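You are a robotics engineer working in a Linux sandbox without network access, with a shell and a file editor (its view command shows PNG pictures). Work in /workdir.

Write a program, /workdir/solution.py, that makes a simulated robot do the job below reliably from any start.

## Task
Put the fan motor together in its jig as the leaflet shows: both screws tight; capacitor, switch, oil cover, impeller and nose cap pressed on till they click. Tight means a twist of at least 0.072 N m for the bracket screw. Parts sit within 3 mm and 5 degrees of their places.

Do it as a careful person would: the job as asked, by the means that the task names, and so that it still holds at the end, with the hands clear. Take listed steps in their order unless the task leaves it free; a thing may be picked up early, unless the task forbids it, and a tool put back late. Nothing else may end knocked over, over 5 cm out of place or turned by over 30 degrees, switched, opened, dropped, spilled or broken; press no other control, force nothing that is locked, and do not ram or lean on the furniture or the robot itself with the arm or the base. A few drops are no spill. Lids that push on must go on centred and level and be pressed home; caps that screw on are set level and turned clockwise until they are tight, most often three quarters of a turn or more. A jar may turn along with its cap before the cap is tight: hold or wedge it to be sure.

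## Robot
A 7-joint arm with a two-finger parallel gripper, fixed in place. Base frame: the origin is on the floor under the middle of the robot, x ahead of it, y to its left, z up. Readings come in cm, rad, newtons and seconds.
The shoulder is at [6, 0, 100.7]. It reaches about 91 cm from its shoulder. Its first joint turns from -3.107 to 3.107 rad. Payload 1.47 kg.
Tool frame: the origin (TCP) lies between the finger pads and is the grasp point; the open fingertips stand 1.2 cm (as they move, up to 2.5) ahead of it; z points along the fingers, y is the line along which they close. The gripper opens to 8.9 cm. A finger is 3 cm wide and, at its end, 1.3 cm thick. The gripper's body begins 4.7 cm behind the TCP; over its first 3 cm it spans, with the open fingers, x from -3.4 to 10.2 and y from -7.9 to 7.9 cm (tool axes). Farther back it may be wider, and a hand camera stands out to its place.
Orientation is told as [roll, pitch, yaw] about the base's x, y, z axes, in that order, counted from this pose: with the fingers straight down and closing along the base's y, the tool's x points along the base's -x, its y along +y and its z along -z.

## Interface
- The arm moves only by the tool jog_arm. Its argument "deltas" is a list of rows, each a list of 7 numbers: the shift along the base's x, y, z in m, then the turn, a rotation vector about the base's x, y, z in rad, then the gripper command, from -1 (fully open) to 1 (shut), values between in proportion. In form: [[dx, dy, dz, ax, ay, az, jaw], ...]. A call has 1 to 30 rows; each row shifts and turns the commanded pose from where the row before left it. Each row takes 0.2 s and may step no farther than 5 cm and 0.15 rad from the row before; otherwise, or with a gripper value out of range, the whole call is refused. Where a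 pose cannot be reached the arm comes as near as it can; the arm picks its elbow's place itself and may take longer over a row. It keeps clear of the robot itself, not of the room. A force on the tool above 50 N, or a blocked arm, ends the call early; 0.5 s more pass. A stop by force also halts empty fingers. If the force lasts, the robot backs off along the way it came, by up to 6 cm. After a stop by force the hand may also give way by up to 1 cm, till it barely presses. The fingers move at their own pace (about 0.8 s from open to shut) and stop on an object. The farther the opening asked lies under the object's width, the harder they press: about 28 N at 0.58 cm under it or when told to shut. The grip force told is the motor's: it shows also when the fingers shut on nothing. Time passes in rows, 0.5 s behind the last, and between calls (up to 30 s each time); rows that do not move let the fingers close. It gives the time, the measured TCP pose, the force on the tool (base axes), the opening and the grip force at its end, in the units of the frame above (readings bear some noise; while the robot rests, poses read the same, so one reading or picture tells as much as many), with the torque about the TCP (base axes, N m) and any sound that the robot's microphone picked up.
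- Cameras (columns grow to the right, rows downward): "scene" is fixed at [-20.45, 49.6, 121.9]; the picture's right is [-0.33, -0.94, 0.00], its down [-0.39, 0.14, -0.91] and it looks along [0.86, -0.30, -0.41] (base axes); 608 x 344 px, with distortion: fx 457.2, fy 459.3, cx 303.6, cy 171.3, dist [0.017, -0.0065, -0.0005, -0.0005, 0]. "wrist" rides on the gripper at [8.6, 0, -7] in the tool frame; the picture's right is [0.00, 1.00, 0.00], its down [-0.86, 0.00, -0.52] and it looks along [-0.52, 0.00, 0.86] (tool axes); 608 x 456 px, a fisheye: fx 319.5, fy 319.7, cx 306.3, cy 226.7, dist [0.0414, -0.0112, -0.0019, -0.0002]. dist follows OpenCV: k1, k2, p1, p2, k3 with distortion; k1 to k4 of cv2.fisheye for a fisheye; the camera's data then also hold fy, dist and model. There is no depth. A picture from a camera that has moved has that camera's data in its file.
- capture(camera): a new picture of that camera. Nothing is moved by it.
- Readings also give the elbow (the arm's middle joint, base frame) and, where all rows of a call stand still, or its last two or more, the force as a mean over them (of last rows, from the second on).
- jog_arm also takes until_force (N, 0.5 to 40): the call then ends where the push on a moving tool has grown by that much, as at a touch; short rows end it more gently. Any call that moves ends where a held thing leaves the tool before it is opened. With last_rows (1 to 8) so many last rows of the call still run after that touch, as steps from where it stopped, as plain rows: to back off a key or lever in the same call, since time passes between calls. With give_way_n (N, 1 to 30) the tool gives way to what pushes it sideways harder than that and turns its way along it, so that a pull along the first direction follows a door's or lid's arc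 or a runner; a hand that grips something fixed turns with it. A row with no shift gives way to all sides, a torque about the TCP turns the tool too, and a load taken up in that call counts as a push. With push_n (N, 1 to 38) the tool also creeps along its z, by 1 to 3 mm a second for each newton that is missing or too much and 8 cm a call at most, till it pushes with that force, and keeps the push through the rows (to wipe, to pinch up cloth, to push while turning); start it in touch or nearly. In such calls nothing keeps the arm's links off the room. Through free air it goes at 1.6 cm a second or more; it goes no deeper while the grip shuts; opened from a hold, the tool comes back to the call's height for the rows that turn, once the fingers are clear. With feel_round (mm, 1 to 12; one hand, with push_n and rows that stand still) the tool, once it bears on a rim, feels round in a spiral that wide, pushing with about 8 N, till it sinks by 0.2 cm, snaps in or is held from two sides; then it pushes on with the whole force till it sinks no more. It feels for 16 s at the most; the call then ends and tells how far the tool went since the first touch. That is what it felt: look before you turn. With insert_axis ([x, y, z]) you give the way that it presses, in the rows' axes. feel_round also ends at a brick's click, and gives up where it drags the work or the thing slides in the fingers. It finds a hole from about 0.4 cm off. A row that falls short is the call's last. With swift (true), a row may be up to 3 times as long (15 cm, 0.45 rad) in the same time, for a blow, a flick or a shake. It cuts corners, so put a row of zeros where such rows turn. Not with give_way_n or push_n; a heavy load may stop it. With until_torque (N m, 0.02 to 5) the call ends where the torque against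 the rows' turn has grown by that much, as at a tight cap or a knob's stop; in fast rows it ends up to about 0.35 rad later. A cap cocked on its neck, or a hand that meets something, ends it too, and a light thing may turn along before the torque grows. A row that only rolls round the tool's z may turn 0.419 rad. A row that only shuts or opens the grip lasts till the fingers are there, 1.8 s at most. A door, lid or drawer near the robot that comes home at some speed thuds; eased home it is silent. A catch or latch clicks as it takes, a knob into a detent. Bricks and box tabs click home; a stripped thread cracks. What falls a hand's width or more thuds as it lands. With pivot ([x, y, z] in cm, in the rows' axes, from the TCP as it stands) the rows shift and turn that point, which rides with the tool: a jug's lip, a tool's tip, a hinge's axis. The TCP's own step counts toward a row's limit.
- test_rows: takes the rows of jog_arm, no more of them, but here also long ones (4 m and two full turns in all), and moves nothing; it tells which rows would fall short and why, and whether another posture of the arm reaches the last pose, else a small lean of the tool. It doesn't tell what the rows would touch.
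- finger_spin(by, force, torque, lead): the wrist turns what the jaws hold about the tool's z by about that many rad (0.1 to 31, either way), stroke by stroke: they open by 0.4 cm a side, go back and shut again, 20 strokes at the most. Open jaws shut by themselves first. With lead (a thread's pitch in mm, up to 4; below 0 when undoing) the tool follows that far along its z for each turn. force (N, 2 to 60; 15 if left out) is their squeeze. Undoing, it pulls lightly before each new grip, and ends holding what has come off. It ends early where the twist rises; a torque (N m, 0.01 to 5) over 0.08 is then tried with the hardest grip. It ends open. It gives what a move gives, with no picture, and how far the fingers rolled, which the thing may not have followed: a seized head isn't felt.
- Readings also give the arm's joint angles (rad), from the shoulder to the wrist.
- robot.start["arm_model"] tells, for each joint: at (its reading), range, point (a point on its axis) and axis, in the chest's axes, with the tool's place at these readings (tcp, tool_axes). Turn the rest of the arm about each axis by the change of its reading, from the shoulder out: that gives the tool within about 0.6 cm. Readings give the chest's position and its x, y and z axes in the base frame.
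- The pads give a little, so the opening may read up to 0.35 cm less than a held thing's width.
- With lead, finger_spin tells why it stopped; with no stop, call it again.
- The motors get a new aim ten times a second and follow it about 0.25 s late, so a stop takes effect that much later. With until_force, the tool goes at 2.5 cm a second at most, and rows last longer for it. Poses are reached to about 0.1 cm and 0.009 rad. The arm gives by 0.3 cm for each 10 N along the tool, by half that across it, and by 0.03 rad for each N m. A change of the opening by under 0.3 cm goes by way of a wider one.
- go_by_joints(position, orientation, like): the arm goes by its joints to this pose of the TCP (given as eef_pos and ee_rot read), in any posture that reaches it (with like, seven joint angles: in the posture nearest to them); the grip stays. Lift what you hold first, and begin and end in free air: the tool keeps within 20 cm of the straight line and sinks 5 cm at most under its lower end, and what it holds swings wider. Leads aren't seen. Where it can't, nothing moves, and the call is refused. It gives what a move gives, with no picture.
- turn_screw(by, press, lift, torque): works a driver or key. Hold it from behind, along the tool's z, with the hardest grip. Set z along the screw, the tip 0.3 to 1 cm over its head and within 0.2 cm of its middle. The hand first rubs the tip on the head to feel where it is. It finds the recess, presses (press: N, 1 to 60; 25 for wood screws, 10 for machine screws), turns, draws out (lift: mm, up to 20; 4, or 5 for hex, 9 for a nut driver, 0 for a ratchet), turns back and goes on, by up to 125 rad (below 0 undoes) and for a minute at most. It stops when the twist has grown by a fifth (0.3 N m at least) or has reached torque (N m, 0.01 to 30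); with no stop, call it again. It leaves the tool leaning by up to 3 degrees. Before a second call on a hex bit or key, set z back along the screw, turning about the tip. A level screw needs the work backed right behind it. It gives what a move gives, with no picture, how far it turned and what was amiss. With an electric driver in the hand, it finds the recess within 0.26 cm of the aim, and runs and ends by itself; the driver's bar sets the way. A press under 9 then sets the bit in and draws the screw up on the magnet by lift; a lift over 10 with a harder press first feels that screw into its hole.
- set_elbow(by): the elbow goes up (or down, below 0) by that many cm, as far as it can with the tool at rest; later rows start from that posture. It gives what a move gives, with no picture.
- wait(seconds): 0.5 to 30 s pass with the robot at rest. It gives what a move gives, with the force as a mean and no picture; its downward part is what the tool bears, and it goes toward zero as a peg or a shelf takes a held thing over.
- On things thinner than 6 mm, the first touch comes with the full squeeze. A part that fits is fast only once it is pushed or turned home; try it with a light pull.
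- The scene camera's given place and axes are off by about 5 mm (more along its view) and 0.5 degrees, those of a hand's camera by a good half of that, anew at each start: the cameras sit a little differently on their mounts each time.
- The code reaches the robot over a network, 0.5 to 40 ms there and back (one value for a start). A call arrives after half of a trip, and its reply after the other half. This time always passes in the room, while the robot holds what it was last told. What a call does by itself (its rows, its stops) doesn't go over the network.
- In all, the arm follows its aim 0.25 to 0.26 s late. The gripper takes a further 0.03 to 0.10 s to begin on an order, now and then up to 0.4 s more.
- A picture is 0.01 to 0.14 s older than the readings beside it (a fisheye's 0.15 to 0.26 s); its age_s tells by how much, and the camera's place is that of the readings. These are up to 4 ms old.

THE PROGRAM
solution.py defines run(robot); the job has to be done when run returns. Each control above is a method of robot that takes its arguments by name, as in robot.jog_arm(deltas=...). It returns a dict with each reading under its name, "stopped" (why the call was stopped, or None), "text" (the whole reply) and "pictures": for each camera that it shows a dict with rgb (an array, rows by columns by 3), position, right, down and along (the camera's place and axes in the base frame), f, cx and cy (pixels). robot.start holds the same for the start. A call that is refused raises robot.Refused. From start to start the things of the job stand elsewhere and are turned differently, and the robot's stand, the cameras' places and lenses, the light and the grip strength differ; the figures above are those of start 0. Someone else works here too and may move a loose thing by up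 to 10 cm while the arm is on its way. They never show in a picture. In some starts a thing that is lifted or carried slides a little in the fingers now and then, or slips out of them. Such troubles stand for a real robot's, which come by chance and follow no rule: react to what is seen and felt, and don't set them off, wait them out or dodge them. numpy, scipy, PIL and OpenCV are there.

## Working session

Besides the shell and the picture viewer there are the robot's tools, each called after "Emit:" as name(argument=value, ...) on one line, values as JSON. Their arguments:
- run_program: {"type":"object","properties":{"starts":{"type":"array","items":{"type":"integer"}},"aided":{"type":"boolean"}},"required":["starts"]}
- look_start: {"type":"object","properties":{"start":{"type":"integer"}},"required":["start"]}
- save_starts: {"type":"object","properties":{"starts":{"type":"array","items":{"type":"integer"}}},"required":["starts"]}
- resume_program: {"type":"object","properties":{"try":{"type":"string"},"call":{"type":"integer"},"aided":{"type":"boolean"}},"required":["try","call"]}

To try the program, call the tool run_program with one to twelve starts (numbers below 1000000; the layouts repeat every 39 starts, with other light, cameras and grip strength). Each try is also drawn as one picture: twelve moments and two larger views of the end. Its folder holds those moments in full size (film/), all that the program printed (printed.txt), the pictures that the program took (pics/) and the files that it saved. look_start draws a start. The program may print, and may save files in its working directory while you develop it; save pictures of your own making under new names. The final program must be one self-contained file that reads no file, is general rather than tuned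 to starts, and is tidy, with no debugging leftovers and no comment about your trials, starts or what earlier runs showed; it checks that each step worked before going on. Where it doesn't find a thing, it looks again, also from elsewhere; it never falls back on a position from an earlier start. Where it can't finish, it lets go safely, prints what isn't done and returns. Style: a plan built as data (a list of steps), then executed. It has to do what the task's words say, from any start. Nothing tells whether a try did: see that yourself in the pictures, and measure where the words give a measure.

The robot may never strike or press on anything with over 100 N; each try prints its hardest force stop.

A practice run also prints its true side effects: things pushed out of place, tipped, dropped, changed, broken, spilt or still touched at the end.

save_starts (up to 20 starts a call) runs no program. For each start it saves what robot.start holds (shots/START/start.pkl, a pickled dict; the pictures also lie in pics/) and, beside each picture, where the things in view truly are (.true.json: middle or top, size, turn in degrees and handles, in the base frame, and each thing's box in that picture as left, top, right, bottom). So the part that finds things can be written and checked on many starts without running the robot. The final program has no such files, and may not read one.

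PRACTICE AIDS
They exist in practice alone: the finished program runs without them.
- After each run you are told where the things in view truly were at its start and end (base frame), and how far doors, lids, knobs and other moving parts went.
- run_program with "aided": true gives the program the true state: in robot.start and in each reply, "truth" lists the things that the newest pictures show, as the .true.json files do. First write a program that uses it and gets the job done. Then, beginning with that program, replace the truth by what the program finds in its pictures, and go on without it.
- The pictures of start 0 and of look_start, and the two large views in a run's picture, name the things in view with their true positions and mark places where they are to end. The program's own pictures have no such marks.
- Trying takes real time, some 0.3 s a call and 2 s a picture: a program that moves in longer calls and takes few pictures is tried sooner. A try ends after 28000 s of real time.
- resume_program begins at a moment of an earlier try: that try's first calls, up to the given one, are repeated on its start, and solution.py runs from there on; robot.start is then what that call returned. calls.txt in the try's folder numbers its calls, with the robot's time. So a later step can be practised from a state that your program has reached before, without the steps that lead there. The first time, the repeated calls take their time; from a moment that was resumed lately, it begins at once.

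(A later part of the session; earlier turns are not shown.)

```bash
cd /workdir && cat src/10_geometry.py src/20_kit.py
```

```text
"""Puts the fan motor together in its jig.

Lengths are in cm, angles in rad, and poses are 4 x 4 matrices in the robot's base frame.
"""

from dataclasses import dataclass, field
from functools import cache, cached_property
from itertools import product

import cv2
import numpy as np
from scipy.spatial import cKDTree
from scipy.spatial.transform import Rotation

EX, EY, EZ = np.eye(3)
DEG = np.pi / 180


class Trouble(Exception):
    """Something did not go as it should."""


# ---------------------------------------------------------------- geometry

def norm(v):
    return np.linalg.norm(v, axis=-1)


def unit(v):
    v = np.asarray(v, float)
    return v / (norm(v)[..., None] + 1e-12)


def cross(a, b):
    a, b = np.asarray(a), np.asarray(b)
    return a[..., [1, 2, 0]] * b[..., [2, 0, 1]] - a[..., [2, 0, 1]] * b[..., [1, 2, 0]]


def turn(vector):
    vector = np.asarray(vector, float)
    return Rotation.from_rotvec(vector.reshape(-1, 3)).as_matrix().reshape(vector.shape + (3,))


def turn_between(a, b):
    """The rotation vector that takes the axes of pose a to those of pose b."""
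    return Rotation.from_matrix(b[..., :3, :3] @ a[..., :3, :3].swapaxes(-1, -2)).as_rotvec()


def shortest_turn(a, b):
    """The rotation matrix that takes direction a to direction b."""
    a, b = unit(a), unit(b)
    axis = cross(a, b)
    return turn(np.arctan2(norm(axis), a @ b) * (unit(axis) if norm(axis) > 1e-6 else EX))


def wrap(angle, period=2 * np.pi):
    return (angle + period / 2) % period - period / 2


def pose(place=(0, 0, 0), axes=np.eye(3), yaw=0.0):
    """A pose, or a stack of poses: the axes turned about the vertical and set at a place."""
    place, axes = np.asarray(place, float), turn(np.multiply.outer(yaw, EZ)) @ axes
    m = np.zeros(np.broadcast_shapes(place.shape[:-1], axes.shape[:-2]) + (4, 4))
    m[..., :3, :3], m[..., :3, 3], m[..., 3, 3] = axes, place, 1
    return m


def inverse(m):
    return np.linalg.inv(m)


def apply(m, points):
    points = np.asarray(points)
    if points.ndim == 1:
        return m[..., :3, :3] @ points + m[..., :3, 3]
    return points @ m[..., :3, :3].swapaxes(-1, -2) + m[..., None, :3, 3]


def shifted(m, by):
    return pose(m[..., :3, 3] + by, m[..., :3, :3])


def nudged(m, step, about):
    """The pose m after a shift by step[:3] and a turn by step[3:] about a point."""
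    r = turn(step[3:])
    return pose(about + r @ (m[:3, 3] - about) + step[:3], r @ m[:3, :3])


def heading(m):
    return np.arctan2(m[..., 1, 0], m[..., 0, 0])


def ring(angles):
    return np.stack([np.cos(angles), np.sin(angles), np.zeros_like(angles)], -1)


def fractions(length, spacing):
    count = max(1, round(length / spacing))
    return (np.arange(count) + 0.5) / count


def span(a, b, spacing):
    return np.linspace(a, b, int(np.ceil(abs(b - a) / spacing)) + 1)


def lattice(*axes):
    return np.stack(np.meshgrid(*axes, indexing="ij"), -1).reshape(-1, len(axes))


def mirrored(boxes, axis=0):
    """The boxes and their mirror images."""
    boxes = np.array(boxes, float).reshape(-1, 3, 2)
    other = boxes.copy()
    other[:, axis] = -boxes[:, axis, ::-1]
    return np.concatenate([boxes, other]).reshape(-1, 6).tolist()


class Shape:
    """A solid of boxes (x0, x1, y0, y1, z0, z1), rods along z (x, y, radius, z0, z1), balls (z, radius)
    and thin sheets (their outlines). Bores are rods that only add edges, lumps are rods without edges."""

    def __init__(self, boxes=(), rods=(), bores=(), lumps=(), balls=(), sheets=()):
        self.boxes = np.array(boxes, float).reshape(-1, 3, 2)
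        self.rods, self.crisp = np.array([*rods, *lumps], float).reshape(-1, 5), rods
        self.bores, self.balls, self.sheets = bores, balls, sheets

    def distance(self, points):
        """The signed distance of points from the solid, sheets apart."""
        p = points[..., None, :]
        x, y, radius, z0, z1 = self.rods.T
        beyond = [np.maximum(self.boxes[:, :, 0] - p, p - self.boxes[:, :, 1]),
                  np.stack([np.hypot(p[..., 0] - x, p[..., 1] - y) - radius,
                            np.maximum(z0 - p[..., 2], p[..., 2] - z1)], -1)]
        found = [norm(d.clip(0)) + d.max(-1).clip(None, 0) for d in beyond]
        return np.concatenate(found + [norm(p - z * EZ) - r for z, r in self.balls], -1).min(-1)

    def hides(self, points, eye):
        """Which of the points does the solid hide from the eye?"""
        p = points[:, None, :]
        d = np.where(np.abs(eye - p) < 1e-9, 1e-9, eye - p)
        a, b = (self.boxes[:, :, 0] - p) / d, (self.boxes[:, :, 1] - p) / d
        hidden = (np.minimum(a, b).max(-1).clip(0) < np.maximum(a, b).min(-1).clip(None, 1)).any(1)
        off, flat = p[..., :2] - self.rods[:, :2], d[..., :2]
        aa, ab = (flat ** 2).sum(-1), (off * flat).sum(-1)
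        root = np.sqrt((ab ** 2 - aa * ((off ** 2).sum(-1) - self.rods[:, 2] ** 2)).clip(0))
        a, b = (self.rods[:, 3] - p[..., 2]) / d[..., 2], (self.rods[:, 4] - p[..., 2]) / d[..., 2]
        hidden |= (np.maximum((-ab - root) / aa, np.minimum(a, b)).clip(0)
                   < np.minimum((-ab + root) / aa, np.maximum(a, b)).clip(None, 1)).any(1)
        p, d = p[:, 0], d[:, 0]
        for z, radius in self.balls:
            nearest = (((z * EZ - p) * d).sum(1) / (d * d).sum(1)).clip(0, 1)
            hidden |= norm(p + nearest[:, None] * d - z * EZ) < radius
        for outline in self.sheets:
            middle = outline.mean(0)
            normal = np.linalg.svd(outline - middle)[2][2]
            meet = p + (((middle - p) @ normal) / (d @ normal))[:, None] * d
            sides = cross(np.roll(outline, -1, 0) - outline, meet[:, None] - outline) @ normal
            hidden |= ((sides > 0).all(1) | (sides < 0).all(1)) & (((meet - p) * unit(d)).sum(1) > 0.4)
        return hidden

    @cache
    def creases(self, spacing):
        found = []
        for box, axis, sj, sk in product(self.boxes, range(3), (0, 1), (0, 1)):
            j, k = (axis + 1) % 3, (axis + 2) % 3
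            length = box[axis, 1] - box[axis, 0]
            along = box[axis, 0] + length * fractions(length, spacing)
            p, out = np.empty((len(along), 3)), np.zeros(3)
            p[:, axis], p[:, j], p[:, k] = along, box[j, sj], box[k, sk]
            out[j], out[k] = 2 * sj - 1, 2 * sk - 1
            found.append((p, np.eye(3)[axis], out))
        for rounds, sign in ((self.crisp, 1), (self.bores, -0.2)):
            for x, y, radius, z0, z1 in rounds:
                out = ring(2 * np.pi * fractions(max(2 * np.pi * radius, 8 * spacing), spacing))
                found += [(out * radius + (x, y, z), cross(EZ, out), out * sign + EZ * up)
                          for z, up in ((z0, -1), (z1, 1))]
        for outline in self.sheets:
            found += [(a + fractions(norm(b - a), spacing)[:, None] * (b - a), unit(b - a), 0 * EZ)
                      for a, b in zip(outline[:-1], outline[1:])]
        return self._joined(found)

    @staticmethod
    def _joined(found):
        return [np.concatenate([np.broadcast_to(f[i], f[0].shape) for f in found]) for i in range(3)]

    def edges(self, eye, spacing):
        """Points on the edges and outlines that the eye sees, and the edges' directions there."""
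        found = [self.creases(spacing)]
        for x, y, radius, z0, z1 in self.crisp:
            towards = np.arctan2(eye[1] - y, eye[0] - x)
            half = np.arccos(min(1, radius / (np.hypot(eye[0] - x, eye[1] - y) + 1e-9)))
            heights = z0 + (z1 - z0) * fractions(z1 - z0, spacing)
            found += [(out * radius + (x, y, 0) + heights[:, None] * EZ, EZ, out)
                      for out in ring(towards + np.array([-half, half]))]
        for z, radius in self.balls:
            ray = eye - z * EZ
            sine = min(1, radius / norm(ray))
            round_it = ring(2 * np.pi * fractions(2 * np.pi * radius, spacing)) @ shortest_turn(EZ, ray).T
            out = round_it * np.sqrt(1 - sine ** 2) + unit(ray) * sine
            found.append((out * radius + z * EZ, cross(unit(ray), round_it), out))
        points, tangents, out = self._joined(found)
        seen = ~self.hides(points + 0.02 * out, eye)
        return points[seen], tangents[seen], out[seen]

    @cache
    def skin(self, spacing):
        """Points spread over the surface, corners and rims included."""
        def circle(radius, x, y, z):
            count = max(2 * np.pi * radius, 6 * spacing) if radius > 0 else 0
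            return ring(2 * np.pi * fractions(count, spacing)) * radius + (x, y, z)

        found = []
        for box in self.boxes:
            p = lattice(*[span(*side, spacing) for side in box])
            found.append(p[((p == box[:, 0]) | (p == box[:, 1])).any(1)])
        for x, y, radius, z0, z1 in self.rods:
            found += [circle(radius, x, y, z) for z in span(z0, z1, spacing)]
            found += [circle(r, x, y, z) for r in span(0, radius, spacing)[:-1] for z in (z0, z1)]
        for z, radius in self.balls:
            found += [circle(radius * np.sin(a), 0, 0, z + radius * np.cos(a))
                      for a in span(0, np.pi, spacing / radius)]
        for outline in self.sheets:
            rim = np.concatenate([np.linspace(a, b, int(norm(b - a) / spacing) + 2)[:-1]
                                  for a, b in zip(outline, np.roll(outline, -1, 0))])
            found += [rim + t * (outline.mean(0) - rim) for t in span(0, 0.97, spacing / 3)]
        points = np.concatenate(found)
        return points[self.distance(points) > -0.02]

    @cached_property
    def pieces(self):
        """Clouds of points whose convex hulls make up the shape."""
        circle = ring(np.arange(12) * 30 * DEG)
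        return ([lattice(*box) for box in self.boxes] + list(self.sheets)
                + [np.r_[circle * r + (x, y, z0), circle * r + (x, y, z1)] for x, y, r, z0, z1 in self.rods]
                + [Shape(balls=[ball]).skin(0.5) for ball in self.balls])


# ---------------------------------------------------------------- the kit

TABLE = 74.0
BENCH_FRONT, BENCH_RIGHT = -11.4, 30.0

# Each colour is a stretch in (log red/green, log blue/green), counted from the bench top's, and its spread.
PALETTE = {
    "bench": ((-0.02, -0.02), (0.01, 0.0), 0.03),
    "grey": ((0.11, 0.07), (0.2, 0.12), 0.035),
    "wood": ((0.3, -0.12), (0.47, -0.33), 0.055),
    "copper": ((0.35, 0.02), (0.8, -0.35), 0.07),
    "brass": ((0.22, -0.4), (0.5, -1.5), 0.11),
    "red": ((0.65, 0.05), (2.2, 0.1), 0.08),
    "blue": ((-0.05, 0.35), (-0.6, 1.0), 0.1),
    "teal": ((-0.22, 0.09), (-1.4, 0.09), 0.04),
    "green": ((-0.15, -0.25), (-0.5, -0.7), 0.09),
}


@dataclass(eq=False)
class Kind:
    """What a kind of thing looks like and how it can lie."""
    shape: Shape
    colours: tuple = ()
    downs: tuple = ((0, 0, -1),)    # its own directions that can point down when it rests, the commonest first
    folds: int = 1                  # how many ways round its z are alike; 0 for a round thing
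    reversible: bool = False        # the same upside down
    marks: tuple = ()               # spots of another colour
    tinted: Shape = None            # the pieces that have the colours, if not all have them

    @cached_property
    def middle(self):
        return EZ * (self.tinted or self.shape).skin(0.1)[:, 2].mean()

    @cached_property
    def size(self):
        return norm(self.shape.skin(0.3) - self.middle).max()

    @cached_property
    def probes(self):
        """Points on the thing, and points just outside it."""
        shape = self.tinted or self.shape
        chance, skin = np.random.default_rng(0), shape.skin(0.1)
        for x, y, radius, _, _ in shape.bores:
            skin = skin[np.hypot(skin[:, 0] - x, skin[:, 1] - y) > radius * (radius > 0.5)]
        around = chance.uniform(skin.min(0) - 0.7, skin.max(0) + 0.7, (6000, 3))
        away = cKDTree(skin).query(around)[0]
        around = around[(away > 0.3) & (away < 0.7) & (shape.distance(around) > 0)]
        return chance.choice(skin, 140, replace=False).astype(np.float32), around[:140].astype(np.float32)


def corner_screws(x, y, top):
    return [(sx * (x - 0.6), sy * (y - 0.6), 0.26, top - 0.05, top + 0.02) for sx in (-1, 1) for sy in (-1, 1)]


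def pair(x, y, radius, z0, z1, middle=0.0):
    return [(middle - x, y, radius, z0, z1), (middle + x, y, radius, z0, z1)]


def tube(radius, bore, height):
    return Shape(rods=[(0, 0, radius, 0, height)], bores=[(0, 0, bore, 0, height)])


UPRIGHT, UPENDED, SIDEWAYS = (0, 0, -1), (0, 0, 1), (0, -1, 0)
BLADE = np.array([(1.5, 0.9, 1.1), (3.4, 2.6, 1.17), (4.38, 3.04, 1.14), (5.7, 2.5, 1.06), (6.57, 0.93, 0.76),
                  (6.57, -0.93, 0.53), (5.7, -2.5, 0.33), (4.38, -3.04, 0.2), (3.4, -2.6, 0.19), (1.5, -0.9, 0.2)])

JIG = Kind(Shape([(-6.98, 6.98, -6.47, 6.47, 0, 1.2)] + mirrored([
    (1.38, 6, 2.36, 3.24, 1.2, 1.8), (5.14, 6, -3.25, 2.36, 1.2, 1.8), (4.02, 5.14, -3.25, -2.35, 1.2, 1.8)]),
    bores=corner_screws(6.98, 6.47, 1.2)))
HOLDER = Kind(Shape([(-7.52, 7.52, -2.27, 2.27, 0, 2.07)], pair(2.15, 0, 0.36, 2.07, 3.04, 2.64),
                    [(-4.52, 0, 0.55, 0, 2.07)] + corner_screws(7.5, 2.25, 2.07)))
STRIP = Kind(Shape([(-6.02, 6.02, -1.52, 1.52, 0, 1.17)], bores=corner_screws(6, 1.5, 1.17)
                   + pair(0.7, 0, 0.21, 0, 1.17, -2.73) + pair(0.5, 0, 0.21, 0, 1.17, 3.15)))
SCREWDRIVER = Kind(Shape(rods=[(0, 0, 1.53, 1.9, 5.4), (0, 0, 1.17, 7.5, 9.8), (0, 0, 0.29, 9.8, 19.4)],
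                         lumps=[(0, 0, 1.35, 5.4, 7.5)], balls=[(1.45, 1.5)]),
                   ("green",), (SIDEWAYS,), 0, marks=(((0, 0, 4), "grey"), ((0, 0, 13), "grey"), ((0, 0, 17), "grey")),
                   tinted=Shape(rods=[(0, 0, 1.3, 0.2, 1.9), (0, 0, 1.17, 7.5, 9.7)]))
FOOT = Kind(Shape(
    [(-4.98, 4.98, -2.19, 2.19, 0, 1.21), (-1.67, 1.67, -5.37, -2.19, 0, 0.42), (-1.52, 1.52, -5.31, -3.68, 0.42, 1.28),
     (-1.18, 1.18, 2.19, 5.38, 0, 0.42), (-1.12, 1.12, 3.81, 5.38, 0.42, 1.28)],
    pair(4, 0, 0.59, 1.97, 5.59) + pair(4, 0, 0.86, 1.21, 1.97),
    [(0, 0, 0.94, 0.4, 1.21)] + pair(4, 0, 0.23, 4, 5.59) + pair(0.71, -4.5, 0.22, 0.6, 1.28)
    + pair(0.5, 4.6, 0.22, 0.6, 1.28)),
    ("grey", "brass"), (UPRIGHT, (0, 0.63, 0.78), (0, -0.63, 0.78)), marks=(((0, 4.6, 1), "brass"), ((0, -4.5, 1), "grey")))
CAPACITOR = Kind(Shape([(-1.68, 1.68, -0.71, 0.71, 0.68, 3.17)], pair(0.7, 0, 0.08, 0, 0.68)),
                 ("grey",), (SIDEWAYS, (1, 0, 0), UPENDED), 2, marks=(((-0.7, 0, 0.2), "speck"), ((0.7, 0, 0.2), "speck")))
SWITCH = Kind(Shape([(-1, 1, -0.75, 0.75, 0.68, 2.67)], pair(0.5, 0, 0.08, 0, 0.68) + [(0, 0, 0.31, 2.67, 3.17)]),
              ("brass",), (SIDEWAYS, (1, 0, 0)), 2,
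              marks=(((0, 0, 3), "grey"), ((-0.5, 0, 0.2), "speck"), ((0.5, 0, 0.2), "speck")))
PLAIN_BUSH = Kind(tube(0.87, 0.55, 1.6), ("brass",), (UPRIGHT, SIDEWAYS), 0, True)
STATOR = Kind(Shape(rods=[(0, 0, 2.79, 0.47, 3.06)] + pair(4, 0, 0.94, 0.47, 3.0), lumps=[(0, 0, 2.3, 0, 3.55)],
                    bores=pair(4, 0, 0.72, 0.47, 3.0) + [(0, 0, 1.5, 0.3, 3.25)]),
              ("grey", "copper"), (UPRIGHT, SIDEWAYS), 2, True, (((0, 2.1, 3.3), "copper"), ((0, -2.1, 3.3), "copper")))
ROTOR = Kind(Shape(rods=[(0, 0, 0.5, 0, 1.63), (0, 0, 1.35, 1.63, 3.84), (0, 0, 0.49, 3.84, 7.32),
                         (0, 0, 0.29, 7.32, 10.6)]), ("grey",), (UPRIGHT, SIDEWAYS, (0, -1, 0.157)), 0)
SPACER = Kind(tube(0.8, 0.53, 1.02), ("red",), (UPRIGHT, SIDEWAYS), 0, True)
TOP_BRACKET = Kind(Shape([(-5, 5, -1.5, 1.5, 0.55, 1.33)], lumps=pair(4, 0, 0.9, 0, 0.55),
                         bores=[(0, 0, 0.91, 0.55, 1.33)] + pair(4, 0, 0.32, 0.55, 1.33)),
                   ("grey",), (UPRIGHT, UPENDED, SIDEWAYS), 2)
SCREW = Kind(Shape(rods=[(0, 0, 0.24, 0, 1.63), (0, 0, 0.44, 1.63, 1.99)]),
             ("speck",), (UPRIGHT, UPENDED, (0, -1, -0.123)), 0)
FLANGED_BUSH = Kind(Shape(rods=[(0, 0, 0.84, 0, 0.9), (0, 0, 1.25, 0.9, 1.71)], bores=[(0, 0, 0.54, 0, 1.71)]),
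                    ("brass",), (UPRIGHT, UPENDED, SIDEWAYS, (0, -1, -0.45)), 0)
OIL_COVER = Kind(Shape(rods=[(0, 0, 1.6, 0, 1.22)], bores=[(0, 0, 0.53, 0.85, 1.22), (0, 0, 1.32, 0, 0.85)]),
                 ("blue",), (UPRIGHT, UPENDED, SIDEWAYS), 0)
IMPELLER = Kind(Shape(rods=[(0, 0, 1.6, 0, 2.18)], bores=[(0, 0, 0.37, 0, 2.18)],
                      sheets=[BLADE @ turn(EZ * a * DEG).T for a in (0, 120, 240)]), ("teal",), (UPRIGHT, UPENDED), 3)
NOSE_CAP = Kind(Shape(rods=[(0, 0, 1.11, 0, 1.1)], balls=[(1.08, 1.06)]), ("grey",), (UPRIGHT, SIDEWAYS), 0)

FIXTURES = {"jig": (JIG, (0, 0)), "holder": (HOLDER, (17.535, 9.99)), "strip": (STRIP, (16.53, 4.29))}

# The loose things, in the order in which they are looked for: a found one explains its part of the pictures.
LOOSE = {"impeller": IMPELLER, "oil cover": OIL_COVER, "spacer": SPACER, "foot bracket": FOOT,
         "screwdriver": SCREWDRIVER, "stator": STATOR, "top bracket": TOP_BRACKET, "rotor": ROTOR,
         "flanged bush": FLANGED_BUSH, "plain bush": PLAIN_BUSH, "switch": SWITCH, "capacitor": CAPACITOR, "nose cap": NOSE_CAP,
         "first screw": SCREW, "second screw": SCREW}
```

```bash
cd /workdir && cat src/30_arm.py src/35_relief.py
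```

```text
# ---------------------------------------------------------------- the arm and its hand

WIDE_OPEN = 8.85
LENS = pose((8.6, 0, -7), turn(-31.2 * DEG * EY) @ turn(90 * DEG * EZ))


def fingertip(opening):
    """How far the fingertips stand ahead of the TCP."""
    return np.sqrt(5.5 ** 2 - (opening / 2 - 0.9035) ** 2) - 3.004


def aimed(bearing, tilt):
    """Tool axes with the camera's side towards a bearing and the fingers leaning that way by a tilt."""
    return turn(np.multiply.outer(bearing, EZ)) @ turn(np.multiply.outer(tilt, -EY)) @ np.diag([1.0, -1, -1])


@cache
def fingers(opening):
    side, tip = opening / 2, fingertip(opening)
    return Shape(mirrored([(-1.52, 1.52, side, side + 1.3, tip - 1.3, tip),
                           (-1.52, 1.52, side, side + 1.7, tip - 3.8, tip - 1.3),
                           (-1.52, 1.52, side + 0.3, min(side + 4.3, 4.9 + 0.68 * side), tip - 7, tip - 3.8)], axis=1))


PALM = Shape([(-3.5, 3.5, -6.3, 6.3, -15, -4.6), (3.5, 11.1, -2.8, 2.8, -14, -6.5), (-6, -3.5, -2, 2, -13.5, -9.8)],
             [(0, 0, 4.3, -28, -15)])
JOINT = Shape(balls=[(0, 6.5)])


@cache
def hand_points(opening):
    """Points on the hand, in the tool's axes."""
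    return np.concatenate([fingers(opening).skin(0.5), PALM.skin(1.3)]).astype(np.float32)


class Chain:
    """The arm's kinematics. Solutions twist the upper arm and the forearm as little as they can."""

    def __init__(self, start):
        model = start["arm_model"]
        chest = pose(start["chest position"], np.transpose(start["chest axes"]))
        self.home, self.range = np.array(model["at"]), np.array(model["range"])
        self.points, self.axes = apply(chest, model["point"]), unit(model["axis"]) @ chest[:3, :3].T
        self.tool = chest @ pose(model["tcp"], np.transpose(model["tool_axes"]))
        self.shoulder = self.points[0]

    def forward(self, joints):
        """The tool's poses, and the joints' places and axes, for rows of joint angles."""
        frame, points, axes = np.tile(np.eye(4), (len(joints), 1, 1)), [], []
        for point, axis, angle in zip(self.points, self.axes, (joints - self.home).T):
            points.append(apply(frame, point))
            axes.append(frame[:, :3, :3] @ axis)
            r = turn(np.outer(angle, axis))
            frame = frame @ pose(point - r @ point, r)
        return frame @ self.tool, np.stack(points, 1), np.stack(axes, 1)

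    def guess(self, tools):
        """Rough joint angles for tool poses, with the elbow up."""
        wrist = apply(tools, -25 * EZ) - self.shoulder
        bearing = np.arctan2(wrist[:, 1], wrist[:, 0])
        lift = ((norm(wrist[:, :2]) - 33) / 32).clip(-0.2, 1.2)
        ahead, left, up = (turn(np.outer(-bearing, EZ)) @ tools[:, :3, 2:3])[..., 0].T
        below = -ahead * np.cos(lift) - up * np.sin(lift)
        bend = np.copysign(np.arcsin(np.hypot(left, below).clip(0, 1)), below)
        twist = np.arctan2(left * np.sign(bend), np.abs(below) + 0.1)
        joints = np.c_[bearing, 0.4 + 0.3 * lift, 0 * lift, 2.4 - 0.7 * lift, twist, bend, 0 * lift]
        roll = self.forward(joints)[0][:, :3, :2].swapaxes(1, 2) @ tools[:, :3, :2]
        joints[:, 6] = np.arctan2(roll[:, 1, 0] - roll[:, 0, 1], roll[:, 0, 0] + roll[:, 1, 1])
        return joints

    def solve(self, tools, seed=None):
        """Joint angles for a stack of tool poses, and which of them the arm reaches with ease."""
        joints = self.guess(tools) if seed is None else np.zeros((len(tools), 7)) + seed
        straight = np.array([0, 0, 8e-4, 0, 1.5e-4, 0, 0])
        busy, miss = np.arange(len(tools)), np.ones(len(tools))
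        for _ in range(30):
            reached, points, axes = self.forward(joints[busy])
            error = np.c_[(tools[busy, :3, 3] - reached[:, :3, 3]) / 30, turn_between(reached, tools[busy])]
            slope = np.concatenate([cross(axes, reached[:, None, :3, 3] - points) / 30, axes], 2)
            pull = slope @ error[..., None] - (straight * joints[busy])[..., None]
            step = np.linalg.solve(slope @ slope.swapaxes(1, 2) + np.diag(straight + 3e-4), pull)[..., 0]
            size = np.abs(step).max(1)
            joints[busy] += step * np.minimum(1, 0.4 / (size + 1e-9))[:, None]
            miss[busy] = norm(error)
            busy = busy[size > 4e-3]
            if not len(busy):
                break
        joints[:, 6] = wrap(joints[:, 6])
        inside = ((joints > self.range[:, 0] + 0.1) & (joints < self.range[:, 1] - 0.1)).all(1)
        return joints, inside & (miss < 8e-3) & (joints[:, 3] > 0.7) & (np.abs(joints[:, [2, 4]]) < (0.8, 2.2)).all(1)

    def link_points(self, joints):
        """Points on the wrist, the forearm and the elbow."""
        points = self.forward(joints)[1]
        wrist, elbow = points[:, 5, None], points[:, 3, None]
        return np.concatenate([wrist + t * (elbow - wrist) + JOINT.skin(3.0) for t in (0, 0.3, 1)], 1)


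class Arm:
    """Moves the arm and keeps its last readings."""

    READINGS = np.diag([-1.0, 1, -1])

    def __init__(self, robot):
        self.robot, self.chain, self.reply = robot, Chain(robot.start), robot.start
        self.aim, self.jaw, self.clicks = self.tool, -1.0, 0

    @property
    def tool(self):
        return pose(self.reply["eef_pos"], Rotation.from_euler("xyz", self.reply["ee_rot"]).as_matrix() @ self.READINGS)

    @property
    def joints(self):
        return np.array(self.reply["joint angles"])

    @property
    def opening(self):
        return self.reply["gripper_width"]

    def call(self, control, **arguments):
        """Works a control. Tells whether it ended at the force or the torque that was asked."""
        try:
            self.reply = getattr(self.robot, control)(**arguments)
        except self.robot.Refused as refusal:
            raise Trouble(f"the robot refused: {refusal}") from None
        self.clicks += any(line.startswith("heard") and ("snap" in line or "click" in line)
                           for line in self.reply["text"].splitlines())
        stopped = self.reply["stopped"]
        if stopped:
            self.aim = self.tool
            if "asked" not in stopped:
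                raise Trouble(stopped)
        return bool(stopped)

    def jog(self, goal, step=3.0, twist_step=0.14, **guards):
        """Moves in a straight line. Tells whether a guard ended the move."""
        shift, twist = goal[:3, 3] - self.aim[:3, 3], turn_between(self.aim, goal)
        count = int(max(1, np.ceil(norm(shift) / step), np.ceil(norm(twist) / twist_step)))
        rows = [[*(shift / count / 100).tolist(), *(twist / count).tolist(), self.jaw]] * count
        for first in range(0, count, 30):
            if self.call("jog_arm", deltas=rows[first:first + 30], **guards):
                return True
        self.aim = goal
        return False

    def trim(self, goal, tolerance=0.04, tries=3):
        """Takes out what the arm misses a pose by."""
        for _ in range(tries):
            miss = goal[:3, 3] - self.tool[:3, 3]
            if np.abs(miss).max() < tolerance or norm(miss) > 0.5:
                break
            self.jog(shifted(self.aim, miss))
        self.aim = goal

    def swing(self, goal, joints):
        """Moves by the joints."""
        angles = Rotation.from_matrix(goal[:3, :3] @ self.READINGS).as_euler("xyz")
        self.call("go_by_joints", position=goal[:3, 3].tolist(), orientation=angles.tolist(), like=joints.tolist())
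        self.aim = goal

    def grip(self, opening):
        """Opens the fingers so far; at zero they squeeze."""
        self.jaw = float(np.clip(1 - (opening + 0.05) / 4.45, -1, 1)) if opening else 1.0
        self.call("jog_arm", deltas=[[0.0] * 6 + [self.jaw]])

    def force(self):
        self.call("wait", seconds=0.6)
        return np.array(self.reply["mean force"])

    def picture(self, camera="wrist"):
        self.call("wait", seconds=0.5)
        return self.robot.capture(camera=camera)["pictures"][camera]


# ---------------------------------------------------------------- free space

class Relief:
    """A map of heights over and around the bench, in the jig's axes."""

    CELL, CORNER, CELLS = 0.1, np.array([-62.0, -70.0]), (1020, 1200)

    def __init__(self, bench, leaflet, heights=None):
        self.bench, self.back, self.leaflet, self.widened = bench, inverse(bench).astype(np.float32), leaflet, {}
        self.heights = np.zeros(self.CELLS, np.float32) if heights is None else heights

    @classmethod
    def of_room(cls, bench, shoulder, leaflet, doubt=0.0):
        """The wall, the door, the leaflet, the neighbouring kit and the robot's own stand."""
        u, v = np.indices(cls.CELLS) * cls.CELL + cls.CORNER[:, None, None]
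        base = apply(inverse(bench), shoulder)
        from_base = np.hypot(u - base[0], v - base[1])

        def block(height, u0, u1, v0, v1):
            return height * ((u > u0 - doubt) & (u < u1 + doubt) & (v > v0 - doubt) & (v < v1 + doubt))

        foot, slope, middle = leaflet
        heights = np.max([
            block(200, 34.5, 99, -99, 99), block(200, 30.35, 99, -99, -4.9),
            ((v - foot - slope * u + 0.1 + doubt) * 1.45).clip(0, 27) * block(1, middle - 21.5, middle + 21.5, 0, 99),
            ((v - 23.5 + doubt) * 1.45).clip(0, 27) * block(1, -99, -35, 0, 99),
            block(1.4, -99, -29.7, 7.8, 18.7), block(4.5, -99, -30.6, 10.4, 17.2), block(8, -99, -38, 7.8, 18.7),
            block(2.2, -99, -34.1, -9, 2.2), 3 * (from_base < 20), 35 * (from_base < 8)], 0)
        return cls(bench, leaflet, heights.astype(np.float32))

    def cells(self, local):
        index = ((local[..., :2] - self.CORNER.astype(np.float32)) / self.CELL + 0.5).astype(np.int32)
        return index[..., 0].clip(0, self.CELLS[0] - 1), index[..., 1].clip(0, self.CELLS[1] - 1)

    def adding(self, things):
        heights = self.heights.copy()
        for thing in things:
            local = apply(self.back @ thing.pose, thing.kind.shape.skin(0.1))
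            np.maximum.at(heights, self.cells(local), local[:, 2].astype(np.float32))
        return Relief(self.bench, self.leaflet, heights)

    def before_leaflet(self, points):
        u, v, z = apply(self.back, points).T
        return (v < self.leaflet[0] + self.leaflet[1] * u + 0.5 * z - 0.35) | (np.abs(u - self.leaflet[2]) > 22)

    def height_at(self, point):
        u, v = self.cells(apply(self.back, point))
        return self.heights[max(u - 1, 0):u + 2, max(v - 1, 0):v + 2].max()

    def headroom(self, poses, points, margin=0.0):
        """For each pose, how far its points keep above all that stands within a margin of them."""
        if margin not in self.widened:
            width = 2 * round(margin / self.CELL) + 1
            self.widened[margin] = cv2.dilate(self.heights, cv2.getStructuringElement(cv2.MORPH_ELLIPSE, (width, width)))
        local = apply((self.back @ poses).astype(np.float32), points.astype(np.float32))
        return (local[..., 2] - self.widened[margin][self.cells(local)]).min(-1)
```

```bash
cd /workdir && cat src/40_view.py src/50_fit.py src/55_find.py
```

```text
# ---------------------------------------------------------------- pictures

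class View:
    """A picture, with the camera's pose and the hand that stands in its way."""

    def __init__(self, picture, tool=None, opening=WIDE_OPEN, mount=np.eye(4)):
        self.rgb, self.tool, self.fingers = picture["rgb"], tool, fingers(round(opening, 1))
        self.focal = np.array([picture["f"], picture.get("fy", picture["f"])])
        self.centre = np.array([picture["cx"], picture["cy"]])
        self.lens, self.fisheye = picture.get("dist", np.zeros(5)), picture.get("model") == "fisheye"
        axes = Rotation.from_matrix(np.transpose([picture[k] for k in ("right", "down", "along")])).as_matrix()
        self.told = pose(picture["position"], axes)
        self.pose = self.told @ mount

    @property
    def eye(self):
        return self.pose[:3, 3]

    def project(self, points):
        """Pixels of points; those far off the axis land outside the picture."""
        local = (points - self.eye) @ self.pose[:3, :3]
        radius = np.hypot(local[..., 0], local[..., 1]) + 1e-9
        angle, k = np.arctan2(radius, local[..., 2]), self.lens
        if self.fisheye:
            square = angle.clip(0, 1.3) ** 2
            spread = angle * (1 + square * (k[0] + square * (k[1] + square * (k[2] + square * k[3]))))
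        else:
            flat = np.tan(angle.clip(0, 1.0))
            spread = flat * (1 + k[0] * flat ** 2 + k[1] * flat ** 4)
        return local[..., :2] * (spread / radius)[..., None] * self.focal + self.centre

    @staticmethod
    def sample(image, pixels, method=cv2.INTER_LINEAR):
        pixels = pixels.astype(np.float32)
        return cv2.remap(image, pixels[..., 0], pixels[..., 1], method)

    def shows(self, pixels):
        """Which pixels lie in the picture's sharp part, above the gripper's body?"""
        height, width = self.rgb.shape[:2]
        inside = (pixels > 5).all(-1) & (pixels < (width - 6, height * (0.89 if self.fisheye else 0.98))).all(-1)
        return inside & (norm((pixels - self.centre) / self.focal) < 1.08)

    def unhidden(self, points, things):
        """The indices of the points that are in the picture, with neither a finger nor a thing before them."""
        kept = np.flatnonzero(self.shows(self.project(points)) & (points[:, 2] > TABLE - 0.15))
        middle = points.mean(0)
        ray, size = unit(middle - self.eye), norm(points - middle).max()
        screens = [(self.fingers, self.tool)] + [(thing.kind.shape, thing.pose) for thing in things
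                                                 if norm(cross(thing.middle - self.eye, ray)) < thing.kind.size + size]
        for shape, place in screens:
            back = inverse(place)
            kept = kept[~shape.hides(apply(back, points[kept]), apply(back, self.eye))]
        return kept

    @cached_property
    def tones(self):
        """The picture with dark parts and colours brought out, for finding edges."""
        root = np.sqrt(cv2.GaussianBlur(self.rgb.astype(np.float32), (0, 0), 0.6) + 10)
        return 2 * root - root.mean(-1, keepdims=True)

    @cached_property
    def clear(self):
        """1 where a pixel shows the room, 0 where it shows the hand."""
        height, width = self.rgb.shape[:2]
        mask = self.shows(np.stack(np.meshgrid(np.arange(width), np.arange(height)), -1)).astype(np.uint8)
        if self.tool is not None:
            self.blot(mask, self.tool, self.fingers.pieces, 9)
        return mask.astype(np.float32)

    def blot(self, mask, place, pieces, rim):
        """Clears the pixels of a mask that convex pieces cover, and a rim round them."""
        for piece in pieces:
            pixels = self.project(apply(place, (piece[:, None] + piece).reshape(-1, 3) / 2))
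            outline = cv2.convexHull(pixels.round().astype(np.int32))
            cv2.fillConvexPoly(mask, outline, 0)
            cv2.polylines(mask, [outline], True, 0, rim)

    @cached_property
    def logs(self):
        """Per pixel: log brightness, log red over green and log blue over green."""
        red, green, blue = np.log(cv2.GaussianBlur(self.rgb.astype(np.float32), (0, 0), 0.8) + 6).transpose(2, 0, 1)
        return np.stack([(red + green + blue) / 3, red - green, blue - green], -1)

    def paint(self, bench, green, leaflet):
        """Works out how likely each pixel is of each colour, given the bench top's own green."""
        hue, odds = self.logs[..., 1:] - green[1:].astype(np.float32), {}
        grain = 0.012 * np.exp(green[0] - self.logs[..., 0]).astype(np.float32)
        for name, (start, end, spread) in PALETTE.items():
            start, way = np.float32(start), np.float32(end) - np.float32(start)
            off = hue - start - ((hue - start) @ way / (way @ way)).clip(0, 1)[..., None] * way
            odds[name] = (1 + (off ** 2).sum(-1) / (4 * (spread ** 2 + grain ** 2))) ** -4
        total = sum(odds.values()) + 1e-3
        self.colours = {name: value / total for name, value in odds.items()}
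        top = np.ones(total.shape, np.uint8)
        for u, row in lattice(np.arange(BENCH_RIGHT, -50, -5), range(8)):
            tile = lattice((u - 5, u), (row / 8, (row + 1) / 8), (0,))
            tile[:, 1] = BENCH_FRONT + tile[:, 1] * (leaflet[0] + leaflet[1] * tile[:, 0] - BENCH_FRONT)
            self.blot(top, bench, [tile], 1)
        self.beyond = top.astype(np.float32)
        unusual = 0
        for width in (17, 31):
            usual = np.log(cv2.medianBlur(self.rgb, width).astype(np.float32) + 6)
            odd = self.logs - np.stack([usual.mean(-1), usual[..., 0] - usual[..., 1], usual[..., 2] - usual[..., 1]], -1)
            unusual = np.maximum(unusual, (norm(odd * np.float32([1, 3, 3])) / 0.25 - 0.4).clip(0, 1))
        pale = self.colours["grey"] + 0.5 * (self.colours["bench"] + self.colours["wood"] + self.colours["copper"])
        self.colours["speck"] = cv2.GaussianBlur(unusual * pale, (0, 0), 1.0)
        self.colours["grey"] *= 1 - 0.55 * self.beyond * (1 - 0.6 * unusual)

    def flatten(self, image, points):
        """An image's values at a sheet of points, and how much they count."""
        pixels = self.project(points)
        return self.sample(image, pixels), self.sample(self.clear, pixels)

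    def nearest_edges(self, points, tangents, reach):
        """For points on edges: how many pixels off the picture's edge lies, how sure that is,
        and how that offset changes as the point moves."""
        pixels = self.project(points)
        slopes = np.stack([self.project(points + 0.01 * axis) - pixels for axis in np.eye(3)], -1) / 0.01
        along = unit((slopes @ tangents[..., None])[..., 0])
        across = along[:, ::-1] * (-1, 1)
        half = max(2, int(2.5 * reach))
        steps = np.arange(-half - 1, half + 1.01, 0.5)
        line = pixels[:, None] + across[:, None] * steps[:, None]
        profile = sum(self.sample(self.tones, line + k * along[:, None], cv2.INTER_CUBIC) for k in (-1, 0, 1)) / 3
        change = norm(profile[:, 2:] - profile[:, :-2])
        before, here, after, steps = change[:, :-2], change[:, 1:-1], change[:, 2:], steps[2:-2]
        merit = ((here >= after) & (here > before)) * here.clip(0, 1) * np.exp(-0.5 * (steps / reach) ** 2)
        best = np.arange(len(points)), merit.argmax(1)
        offset = steps[best[1]] + 0.25 * (before - after)[best] / (before - 2 * here + after)[best].clip(None, -1e-6)
        weight = (merit[best] > 0) * ((here[best] - 0.12) / 0.5).clip(0, 1)
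        return offset.clip(-half, half), weight, (across[:, None] @ slopes)[:, 0]


# ---------------------------------------------------------------- fitting shapes to pictures

@dataclass(eq=False)
class Thing:
    name: str
    kind: Kind
    pose: np.ndarray = None

    @property
    def middle(self):
        return apply(self.pose, self.kind.middle)


def visible_edges(thing, view, others):
    """Points on the edges of a thing that a view should show, and their directions, in the thing's axes."""
    distance = norm(thing.middle - view.eye)
    spacing = next((s for s in (0.12, 0.2, 0.35) if s > distance / 110 * min(2, 0.6 + thing.kind.size / 5)), 0.6)
    points, tangents, out = thing.kind.shape.edges(apply(inverse(thing.pose), view.eye), spacing)
    placed = apply(thing.pose, points + 0.03 * out)
    kept = view.unhidden(placed, [other for other in others if other is not thing])
    return points[kept], tangents[kept]


def pulls(place, edges, view, reach):
    """Edge points in the room, their offsets in the picture, the offsets' weights and slopes."""
    points = apply(place, edges[0])
    offset, weight, slope = view.nearest_edges(points, edges[1] @ place[:3, :3].T, reach)
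    weight *= np.where(points[:, 2] < TABLE + 0.1, 0.25, 1) / (1 + (2 * offset / reach) ** 2)
    return points, offset, weight, slope


def fit(things, views, others, slack, reaches=(4, 3, 2, 1.5, 1, 1), axes=np.eye(3), about=None):
    """Moves things together till their edges lie on those in the views. The slack tells how far they may
    be off along and about the axes. Returns the share of their edges that the views bear out."""
    about, moved = things[0].middle if about is None else about, np.zeros(6)
    basis = np.kron(np.eye(2), axes)
    stiffness = np.diag(1 / np.maximum(slack, 1e-4) ** 2)
    found = shown = 0
    for round_, reach in enumerate(reaches):
        if round_ % 3 == 0:
            seen = [(thing, view, visible_edges(thing, view, others)) for thing in things for view in views]
        normal, pull, found, shown = stiffness.copy(), -stiffness @ moved, 0, 0
        for thing, view, edges in seen:
            if len(edges[0]):
                points, offset, weight, slope = pulls(thing.pose, edges, view, reach)
                rows = np.c_[slope, cross(points - about, slope)] @ basis
                normal += rows.T @ (rows * weight[:, None]) / reach ** 2
                pull += rows.T @ (weight * offset) / reach ** 2
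                found += weight.sum()
                shown += np.where(points[:, 2] < TABLE + 0.1, 0.25, 1).sum()
        step = np.linalg.solve(normal, pull)
        moved += step
        for thing in things:
            thing.pose = nudged(thing.pose, basis @ step, about)
        about = about + axes @ step[:3]
    return found / (shown + 5)


def calibrate(fixtures, views, others, mount, reaches):
    """Fits the fixtures and the camera's place on its mount together. Returns that place."""
    size = 6 + 3 * len(fixtures)
    for reach in reaches:
        normal, pull = np.eye(size) * 10, np.zeros(size)
        for view, (index, thing) in product(views, enumerate(fixtures)):
            edges = visible_edges(thing, view, others)
            if len(edges[0]) and norm(thing.middle - view.eye) < 45:
                points, offset, weight, slope = pulls(thing.pose, edges, view, reach)
                rows, axes = np.zeros((len(points), size)), view.pose[:3, :3]
                rows[:, :6] = -np.c_[slope @ axes, cross(points - view.eye, slope) @ axes]
                rows[:, 6 + 3 * index:9 + 3 * index] = np.c_[slope[:, :2], cross(points - thing.middle, slope)[:, 2]]
                normal += rows.T @ (rows * weight[:, None])
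                pull += rows.T @ (weight * offset)
        step = np.linalg.solve(normal, pull)
        mount = mount @ pose(step[:3], turn(step[3:6]))
        for view in views:
            view.pose = view.told @ mount
        for thing, (x, y, yaw) in zip(fixtures, step[6:].reshape(-1, 3)):
            thing.pose = nudged(thing.pose, np.array([x, y, 0, 0, 0, yaw]), thing.middle)
    return mount


def find_bench(views, middle, half, cell, yaws):
    """Where the wooden fixtures stand on the green bench, near a place: the jig's pose and how well it fits."""
    def sheet(extent):
        steps = np.arange(-extent, extent + cell / 2, cell)
        return lattice(steps, steps, [0]).reshape(len(steps), len(steps), 3)

    maps = []
    for height in (1.2, 0):
        total, count = 0, 1e-3
        for view in views:
            logs, seen = view.flatten(view.logs, sheet(half + 36) + (*middle[:2], TABLE + height))
            red, blue = logs[..., 1], logs[..., 2]
            if height:
                match = ((red - blue - 0.35) / 0.2).clip(0, 1) * ((red - 0.05) / 0.1).clip(0, 1)
            else:
                match = ((-red - blue - 0.1) / 0.1).clip(0, 1) * (-red / 0.05).clip(0, 1)
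            total, count = total + seen * (2 * match - 1), count + seen
        maps.append((total / count).astype(np.float32))
    found = []
    for yaw in yaws:
        u, v, _ = (sheet(36) @ turn(yaw * EZ)).transpose(2, 0, 1)
        off = np.min([np.maximum(np.abs(u - x) - kind.shape.boxes[0, 0, 1], np.abs(v - y) - kind.shape.boxes[0, 1, 1])
                      for kind, (x, y) in FIXTURES.values()], 0)
        beyond, near = np.maximum(u - 30, -11 - v), (u > -25) & (v < 22)
        patterns = [(off < 0, (off > 0.5) & (off < 4)), (near & (beyond < 0) & (off > 1), near & (beyond > 0) & (beyond < 6))]
        score = sum(cv2.matchTemplate(image, (yes / yes.sum() - no / no.sum()).astype(np.float32), cv2.TM_CCORR)
                    for image, (yes, no) in zip(maps, patterns))
        place = np.array(np.unravel_index(score.argmax(), score.shape)) * cell - half + middle[:2]
        found.append((pose((*place, TABLE), yaw=yaw), score.max()))
    return max(found, key=lambda entry: entry[1])


def bench_green(views, bench):
    """The bench top's own brightness and hue in the views."""
    spots = apply(bench, lattice(np.arange(-28, 29), np.arange(-10, 23), [0]))[None]
    return np.median(np.concatenate([logs[clear > 0.99] for logs, clear in (v.flatten(v.logs, spots) for v in views)]), 0)


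def find_leaflet(views, bench, green):
    """The line v = a + b u along which the leaflet's foot meets the bench, and the u of its middle."""
    u, v = np.arange(-33, 30.1, 0.5), np.arange(14, 36, 0.1)
    spots, rise = apply(bench, lattice(u, v, [0])).reshape(len(u), len(v), 3), 0
    for view in views:
        logs, clear = view.flatten(view.logs, spots)
        paper = (norm(logs[..., 1:] - green[1:]) / 0.15).clip(0, 1)
        rise += sum(np.roll(paper, -k, 1) - np.roll(paper, k, 1) for k in (1, 3, 5)) * np.roll(clear, -5, 1) * clear
    lines = lattice(np.arange(20, 30, 0.1), np.arange(-0.12, 0.12, 0.005))
    rows = ((lines[:, :1] + lines[:, 1:] * u - v[0]) / 0.1).round().astype(int)
    along = rise[np.arange(len(u)), rows]
    best = along.sum(1).argmax()
    under = np.convolve((along[best] / np.median(along[best])).clip(0, 1), np.ones(85), "valid")
    return (*lines[best], u[42 + under.argmax()])


# ---------------------------------------------------------------- finding things

def colour_volume(kind, views, known, bench, area):
    """How much the views agree on a kind's colours in the cells over an area (u0, u1, v0, v1) of the bench."""
    cell = np.array([0.2, 0.2, max(0.25, (min(2 * kind.size, 9) + 2.5) / 16)])
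    corner = np.array([area[0], area[2], cell[2] / 2])
    coarse = np.ceil([(area[1] - area[0]) / 0.8, (area[3] - area[2]) / 0.8]).astype(int)
    sheet = lattice(np.arange(coarse[0]) * 0.8 + 0.3, np.arange(coarse[1]) * 0.8 + 0.3, [0]).reshape(*coarse, 3) + corner
    total = np.zeros((16, 4 * coarse[0], 4 * coarse[1], 2), np.float32)
    for view in views:
        unexplained = view.clear.copy()
        for thing in known:
            shape = thing.kind.shape
            details = shape if thing.kind.colours else Shape(rods=[*shape.rods, *[(*b[:3], b[4], b[4]) for b in shape.bores]])
            view.blot(unexplained, thing.pose, details.pieces, 3)
        own = sum(view.colours[name] for name in kind.colours)
        weight = unexplained * (0.35 + 0.65 * (own + view.colours["bench"]).clip(0, 1))
        if "grey" in kind.colours or kind is SCREW:
            weight *= 1 - 0.7 * view.beyond
        image = np.dstack([own * weight, weight + 0.15 * (view.clear - unexplained)])
        for level, layer in enumerate(total):
            points = apply(bench, sheet + EZ * level * cell[2])
            near = cv2.resize((30 / norm(points - view.eye)).astype(np.float32) ** 2, None, fx=4, fy=4)
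            layer += view.sample(image, cv2.resize(view.project(points).astype(np.float32), None, fx=4, fy=4)) * near[..., None]
    volume = np.pad(np.moveaxis(total[..., 0] / (total[..., 1] + 0.15), 0, 2) ** 2, 1)
    return volume, pose(-corner / cell + 1.5, np.diag(1 / cell)) @ inverse(bench)


def likely_poses(kind, volume, to_cells, ground, chance, count, usual):
    """Poses in which a thing fills a coloured blob of the volume, resting in its usual way or in any way."""
    inside, outside = kind.probes

    def values(poses, points):
        index = apply((to_cells @ poses).astype(np.float32), points).astype(np.int32)
        return volume[tuple(index[..., i].clip(0, volume.shape[i] - 1) for i in range(3))].mean(1)

    def judged(axes, places):
        poses = pose(places - axes @ kind.middle, axes)
        poses[:, 2, 3] -= ground.headroom(poses, inside * 0.9 + kind.middle * 0.1) - 0.04 * kind.size
        return poses, (values(poses, inside) - 0.8 * values(poses, outside)) * ground.before_leaflet(apply(poses, kind.middle))

    draws = 2500 if usual else 6000
    weights = volume.ravel() ** 3
    cells = np.flatnonzero(weights >= 1e-3 * weights.max())
    weights = weights[cells].astype(float) + 1e-12
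    cells = np.transpose(np.unravel_index(chance.choice(cells, draws, p=weights / weights.sum()), volume.shape))
    rests = np.array([shortest_turn(down, -EZ) for down in kind.downs[:1 if usual else None]])
    leans = chance.normal(0, 0.4, (draws, 3)) * (chance.random((draws, 1)) < 0.25 * (not usual))
    axes = turn(np.outer(chance.uniform(0, 2 * np.pi, draws), EZ) + leans) @ rests[chance.integers(len(rests), size=draws)]
    offsets = (axes @ (chance.choice(inside, draws) - kind.middle)[..., None])[..., 0]
    poses, scores = judged(axes, apply(inverse(to_cells), cells + 0.5) - offsets * chance.random((draws, 1)) ** 0.3)
    for spread, keep in ((1, 60), (0.7, 40), (0.5, 30), (0.3, 20), (0.2, 20)):
        best = distinct(kind, poses, scores, keep)
        poses, scores, brood = poses[best], scores[best], np.repeat(poses[best], 24, 0)
        twists = chance.normal(0, 0.25 * spread, (len(brood), 3))
        twists[::1 if usual else 2, :2] = 0
        shifts = chance.normal(0, spread * (0.15 + 0.08 * kind.size), (len(brood), 3))
        young, their = judged(turn(twists) @ brood[:, :3, :3], apply(brood, kind.middle) + shifts)
        poses, scores = np.r_[poses, young], np.r_[scores, their]
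    best = distinct(kind, poses, scores, count)
    return poses[best][scores[best] > 0.4 * scores.max()]


def distinct(kind, poses, scores, count):
    """The best poses that differ from each other, and only a few from any one place."""
    middles, left, chosen = apply(poses, kind.middle), scores.copy(), []
    crowd = np.zeros(len(poses))
    while len(chosen) < count and left.max() > -1:
        best = left.argmax()
        chosen.append(best)
        away = norm(middles - middles[best])
        alike = np.abs(poses[:, :3, 2] @ poses[best, :3, 2]) > 0.93
        if kind.folds:
            alike &= np.abs(poses[:, :3, 0] @ poses[best, :3, 0]) > 0.93
        crowd += away < kind.size
        left[(alike & (away < 0.3 + 0.25 * kind.size)) | (crowd >= max(3, count / 4))] = -9
    return np.array(chosen)


def colour_match(thing, views, others):
    """How well the views show a thing's colours on it, and other colours round it."""
    kind, others = thing.kind, [other for other in others if other is not thing]
    inside, outside = kind.probes
    spots = np.r_[inside[:70] * 0.9 + kind.middle * 0.1, outside, np.reshape([spot for spot, _ in kind.marks], (-1, 3))]
    group = np.r_[[0] * 70, [1] * len(outside), 2 + np.arange(len(kind.marks))].astype(int)
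    total, count = np.zeros(group.max() + 1), np.full(group.max() + 1, 1e-3)
    for view in views:
        eye = apply(inverse(thing.pose), view.eye)
        free = ~kind.shape.hides(spots + 2 * kind.size * unit(spots - eye), eye)
        shown = view.unhidden(apply(thing.pose, spots), others)
        shown = shown[free[shown] | (group[shown] != 1)]
        if len(shown):
            pixels = view.project(apply(thing.pose, spots[shown]))[None]
            own = sum(view.sample(view.colours[name], pixels)[0] for name in kind.colours)
            marked = [view.sample(view.colours[name], pixels)[0] for _, name in kind.marks]
            counts = view.sample(view.clear, pixels)[0]
            np.add.at(total, group[shown], np.choose(group[shown], [own, own, *marked]) * counts)
            np.add.at(count, group[shown], counts)
    doubt = np.r_[0, 0, [0.5] * len(kind.marks)]
    body, around, *marks = (total + 0.5 * doubt) / (count + doubt)
    return (0.6 * body + 0.4 * np.mean(marks or body)) * (1 - 0.8 * around)


def best_views(thing, views, count=6):
    """The nearest views that have the thing in the picture."""
    showing = [v for v in views if v.sample(v.clear, v.project(thing.middle)[None, None])[0, 0] > 0.9]
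    return sorted(showing, key=lambda view: norm(view.eye - thing.middle))[:count]


def rested(thing, ground):
    """The thing's pose made exact if it lies flat on a level face, else None."""
    kind, down = thing.kind, -thing.pose[2, :3]
    spins = np.arange(0, 360, 360 // kind.folds) * DEG if kind.folds else [np.arctan2(down[0], -down[1])]
    downs = [turn(EZ * spin) @ unit(d) for d in kind.downs for spin in spins]
    downs += [-d for d in downs if kind.reversible]
    nearest = max(downs, key=lambda d: d @ down)
    if nearest @ down < np.cos(0.06 + 0.12 / kind.size):
        return None
    flat = nudged(thing.pose, np.r_[0, 0, 0, turn_between(np.eye(3), shortest_turn(thing.pose[:3, :3] @ nearest, -EZ))],
                  thing.middle)
    lowest = apply(flat, kind.shape.skin(0.1))[:, 2].min()
    level = TABLE + ground.height_at(thing.middle)
    level = min((TABLE, level), key=lambda z: abs(z - lowest))
    return shifted(flat, EZ * (level - lowest)) if abs(level - lowest) < 0.3 else None


def settle(thing, views, others, ground, reaches=(3, 2, 2, 1.5, 1, 1), level=False):
    """Fits a loose thing to the views, flat on its support where they allow it. Returns how well it fits."""
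    views, others = best_views(thing, views), [other for other in others if other is not thing]
    share = fit([thing], views, others, (0.5, 0.5, 0.3, 0, 0, 0.3) if level else (0.5, 0.5, 0.3, 0.25, 0.25, 0.3), reaches)
    flat = Thing(thing.name, thing.kind, rested(thing, ground))
    if flat.pose is not None:
        flat_share = fit([flat], views, others, (0.5, 0.5, 0, 0, 0, 0.3), (1.5, 1, 1))
        if flat_share > 0.9 * share:
            thing.pose, share = flat.pose, max(flat_share, share) + 0.04
    kind = thing.kind
    sunk = ground.headroom(thing.pose, kind.probes[0] * 0.7 + kind.middle * 0.3)
    odd = kind.downs[0] == UPRIGHT and not kind.reversible and thing.pose[2, 2] < -0.5
    possible = -0.3 < sunk < 0.4 + 0.3 * kind.size and ground.before_leaflet(thing.middle)
    return share * colour_match(thing, views, others) * (1 if possible else 0.4) * (1 - 0.15 * odd)


def find(name, kind, views, known, ground, area, chance):
    """The candidates for a thing in an area of the bench, the best first, with how well they fit."""
    volume, to_cells = colour_volume(kind, views, known, ground.bench, area)
    found = []
    for usual, count in ((True, 3), (False, 5)):
        for place in likely_poses(kind, volume, to_cells, ground, chance, count * (2 if kind is SCREW else 1), usual):
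            variants = [0 * EZ]
            if kind.folds == 1:
                variants.append(np.pi * EZ)
            elif not kind.reversible and not (usual and kind.downs[0] == UPRIGHT):
                variants.append(np.pi * EY)
            if kind is SWITCH:
                variants += [np.pi / 2 * EY, -np.pi / 2 * EY]
            for variant in variants:
                thing = Thing(name, kind, place @ pose(kind.middle, turn(variant)) @ pose(-kind.middle))
                found.append((settle(thing, views, known, ground, level=usual), thing))
    return sorted(found, key=lambda entry: -entry[0])
```

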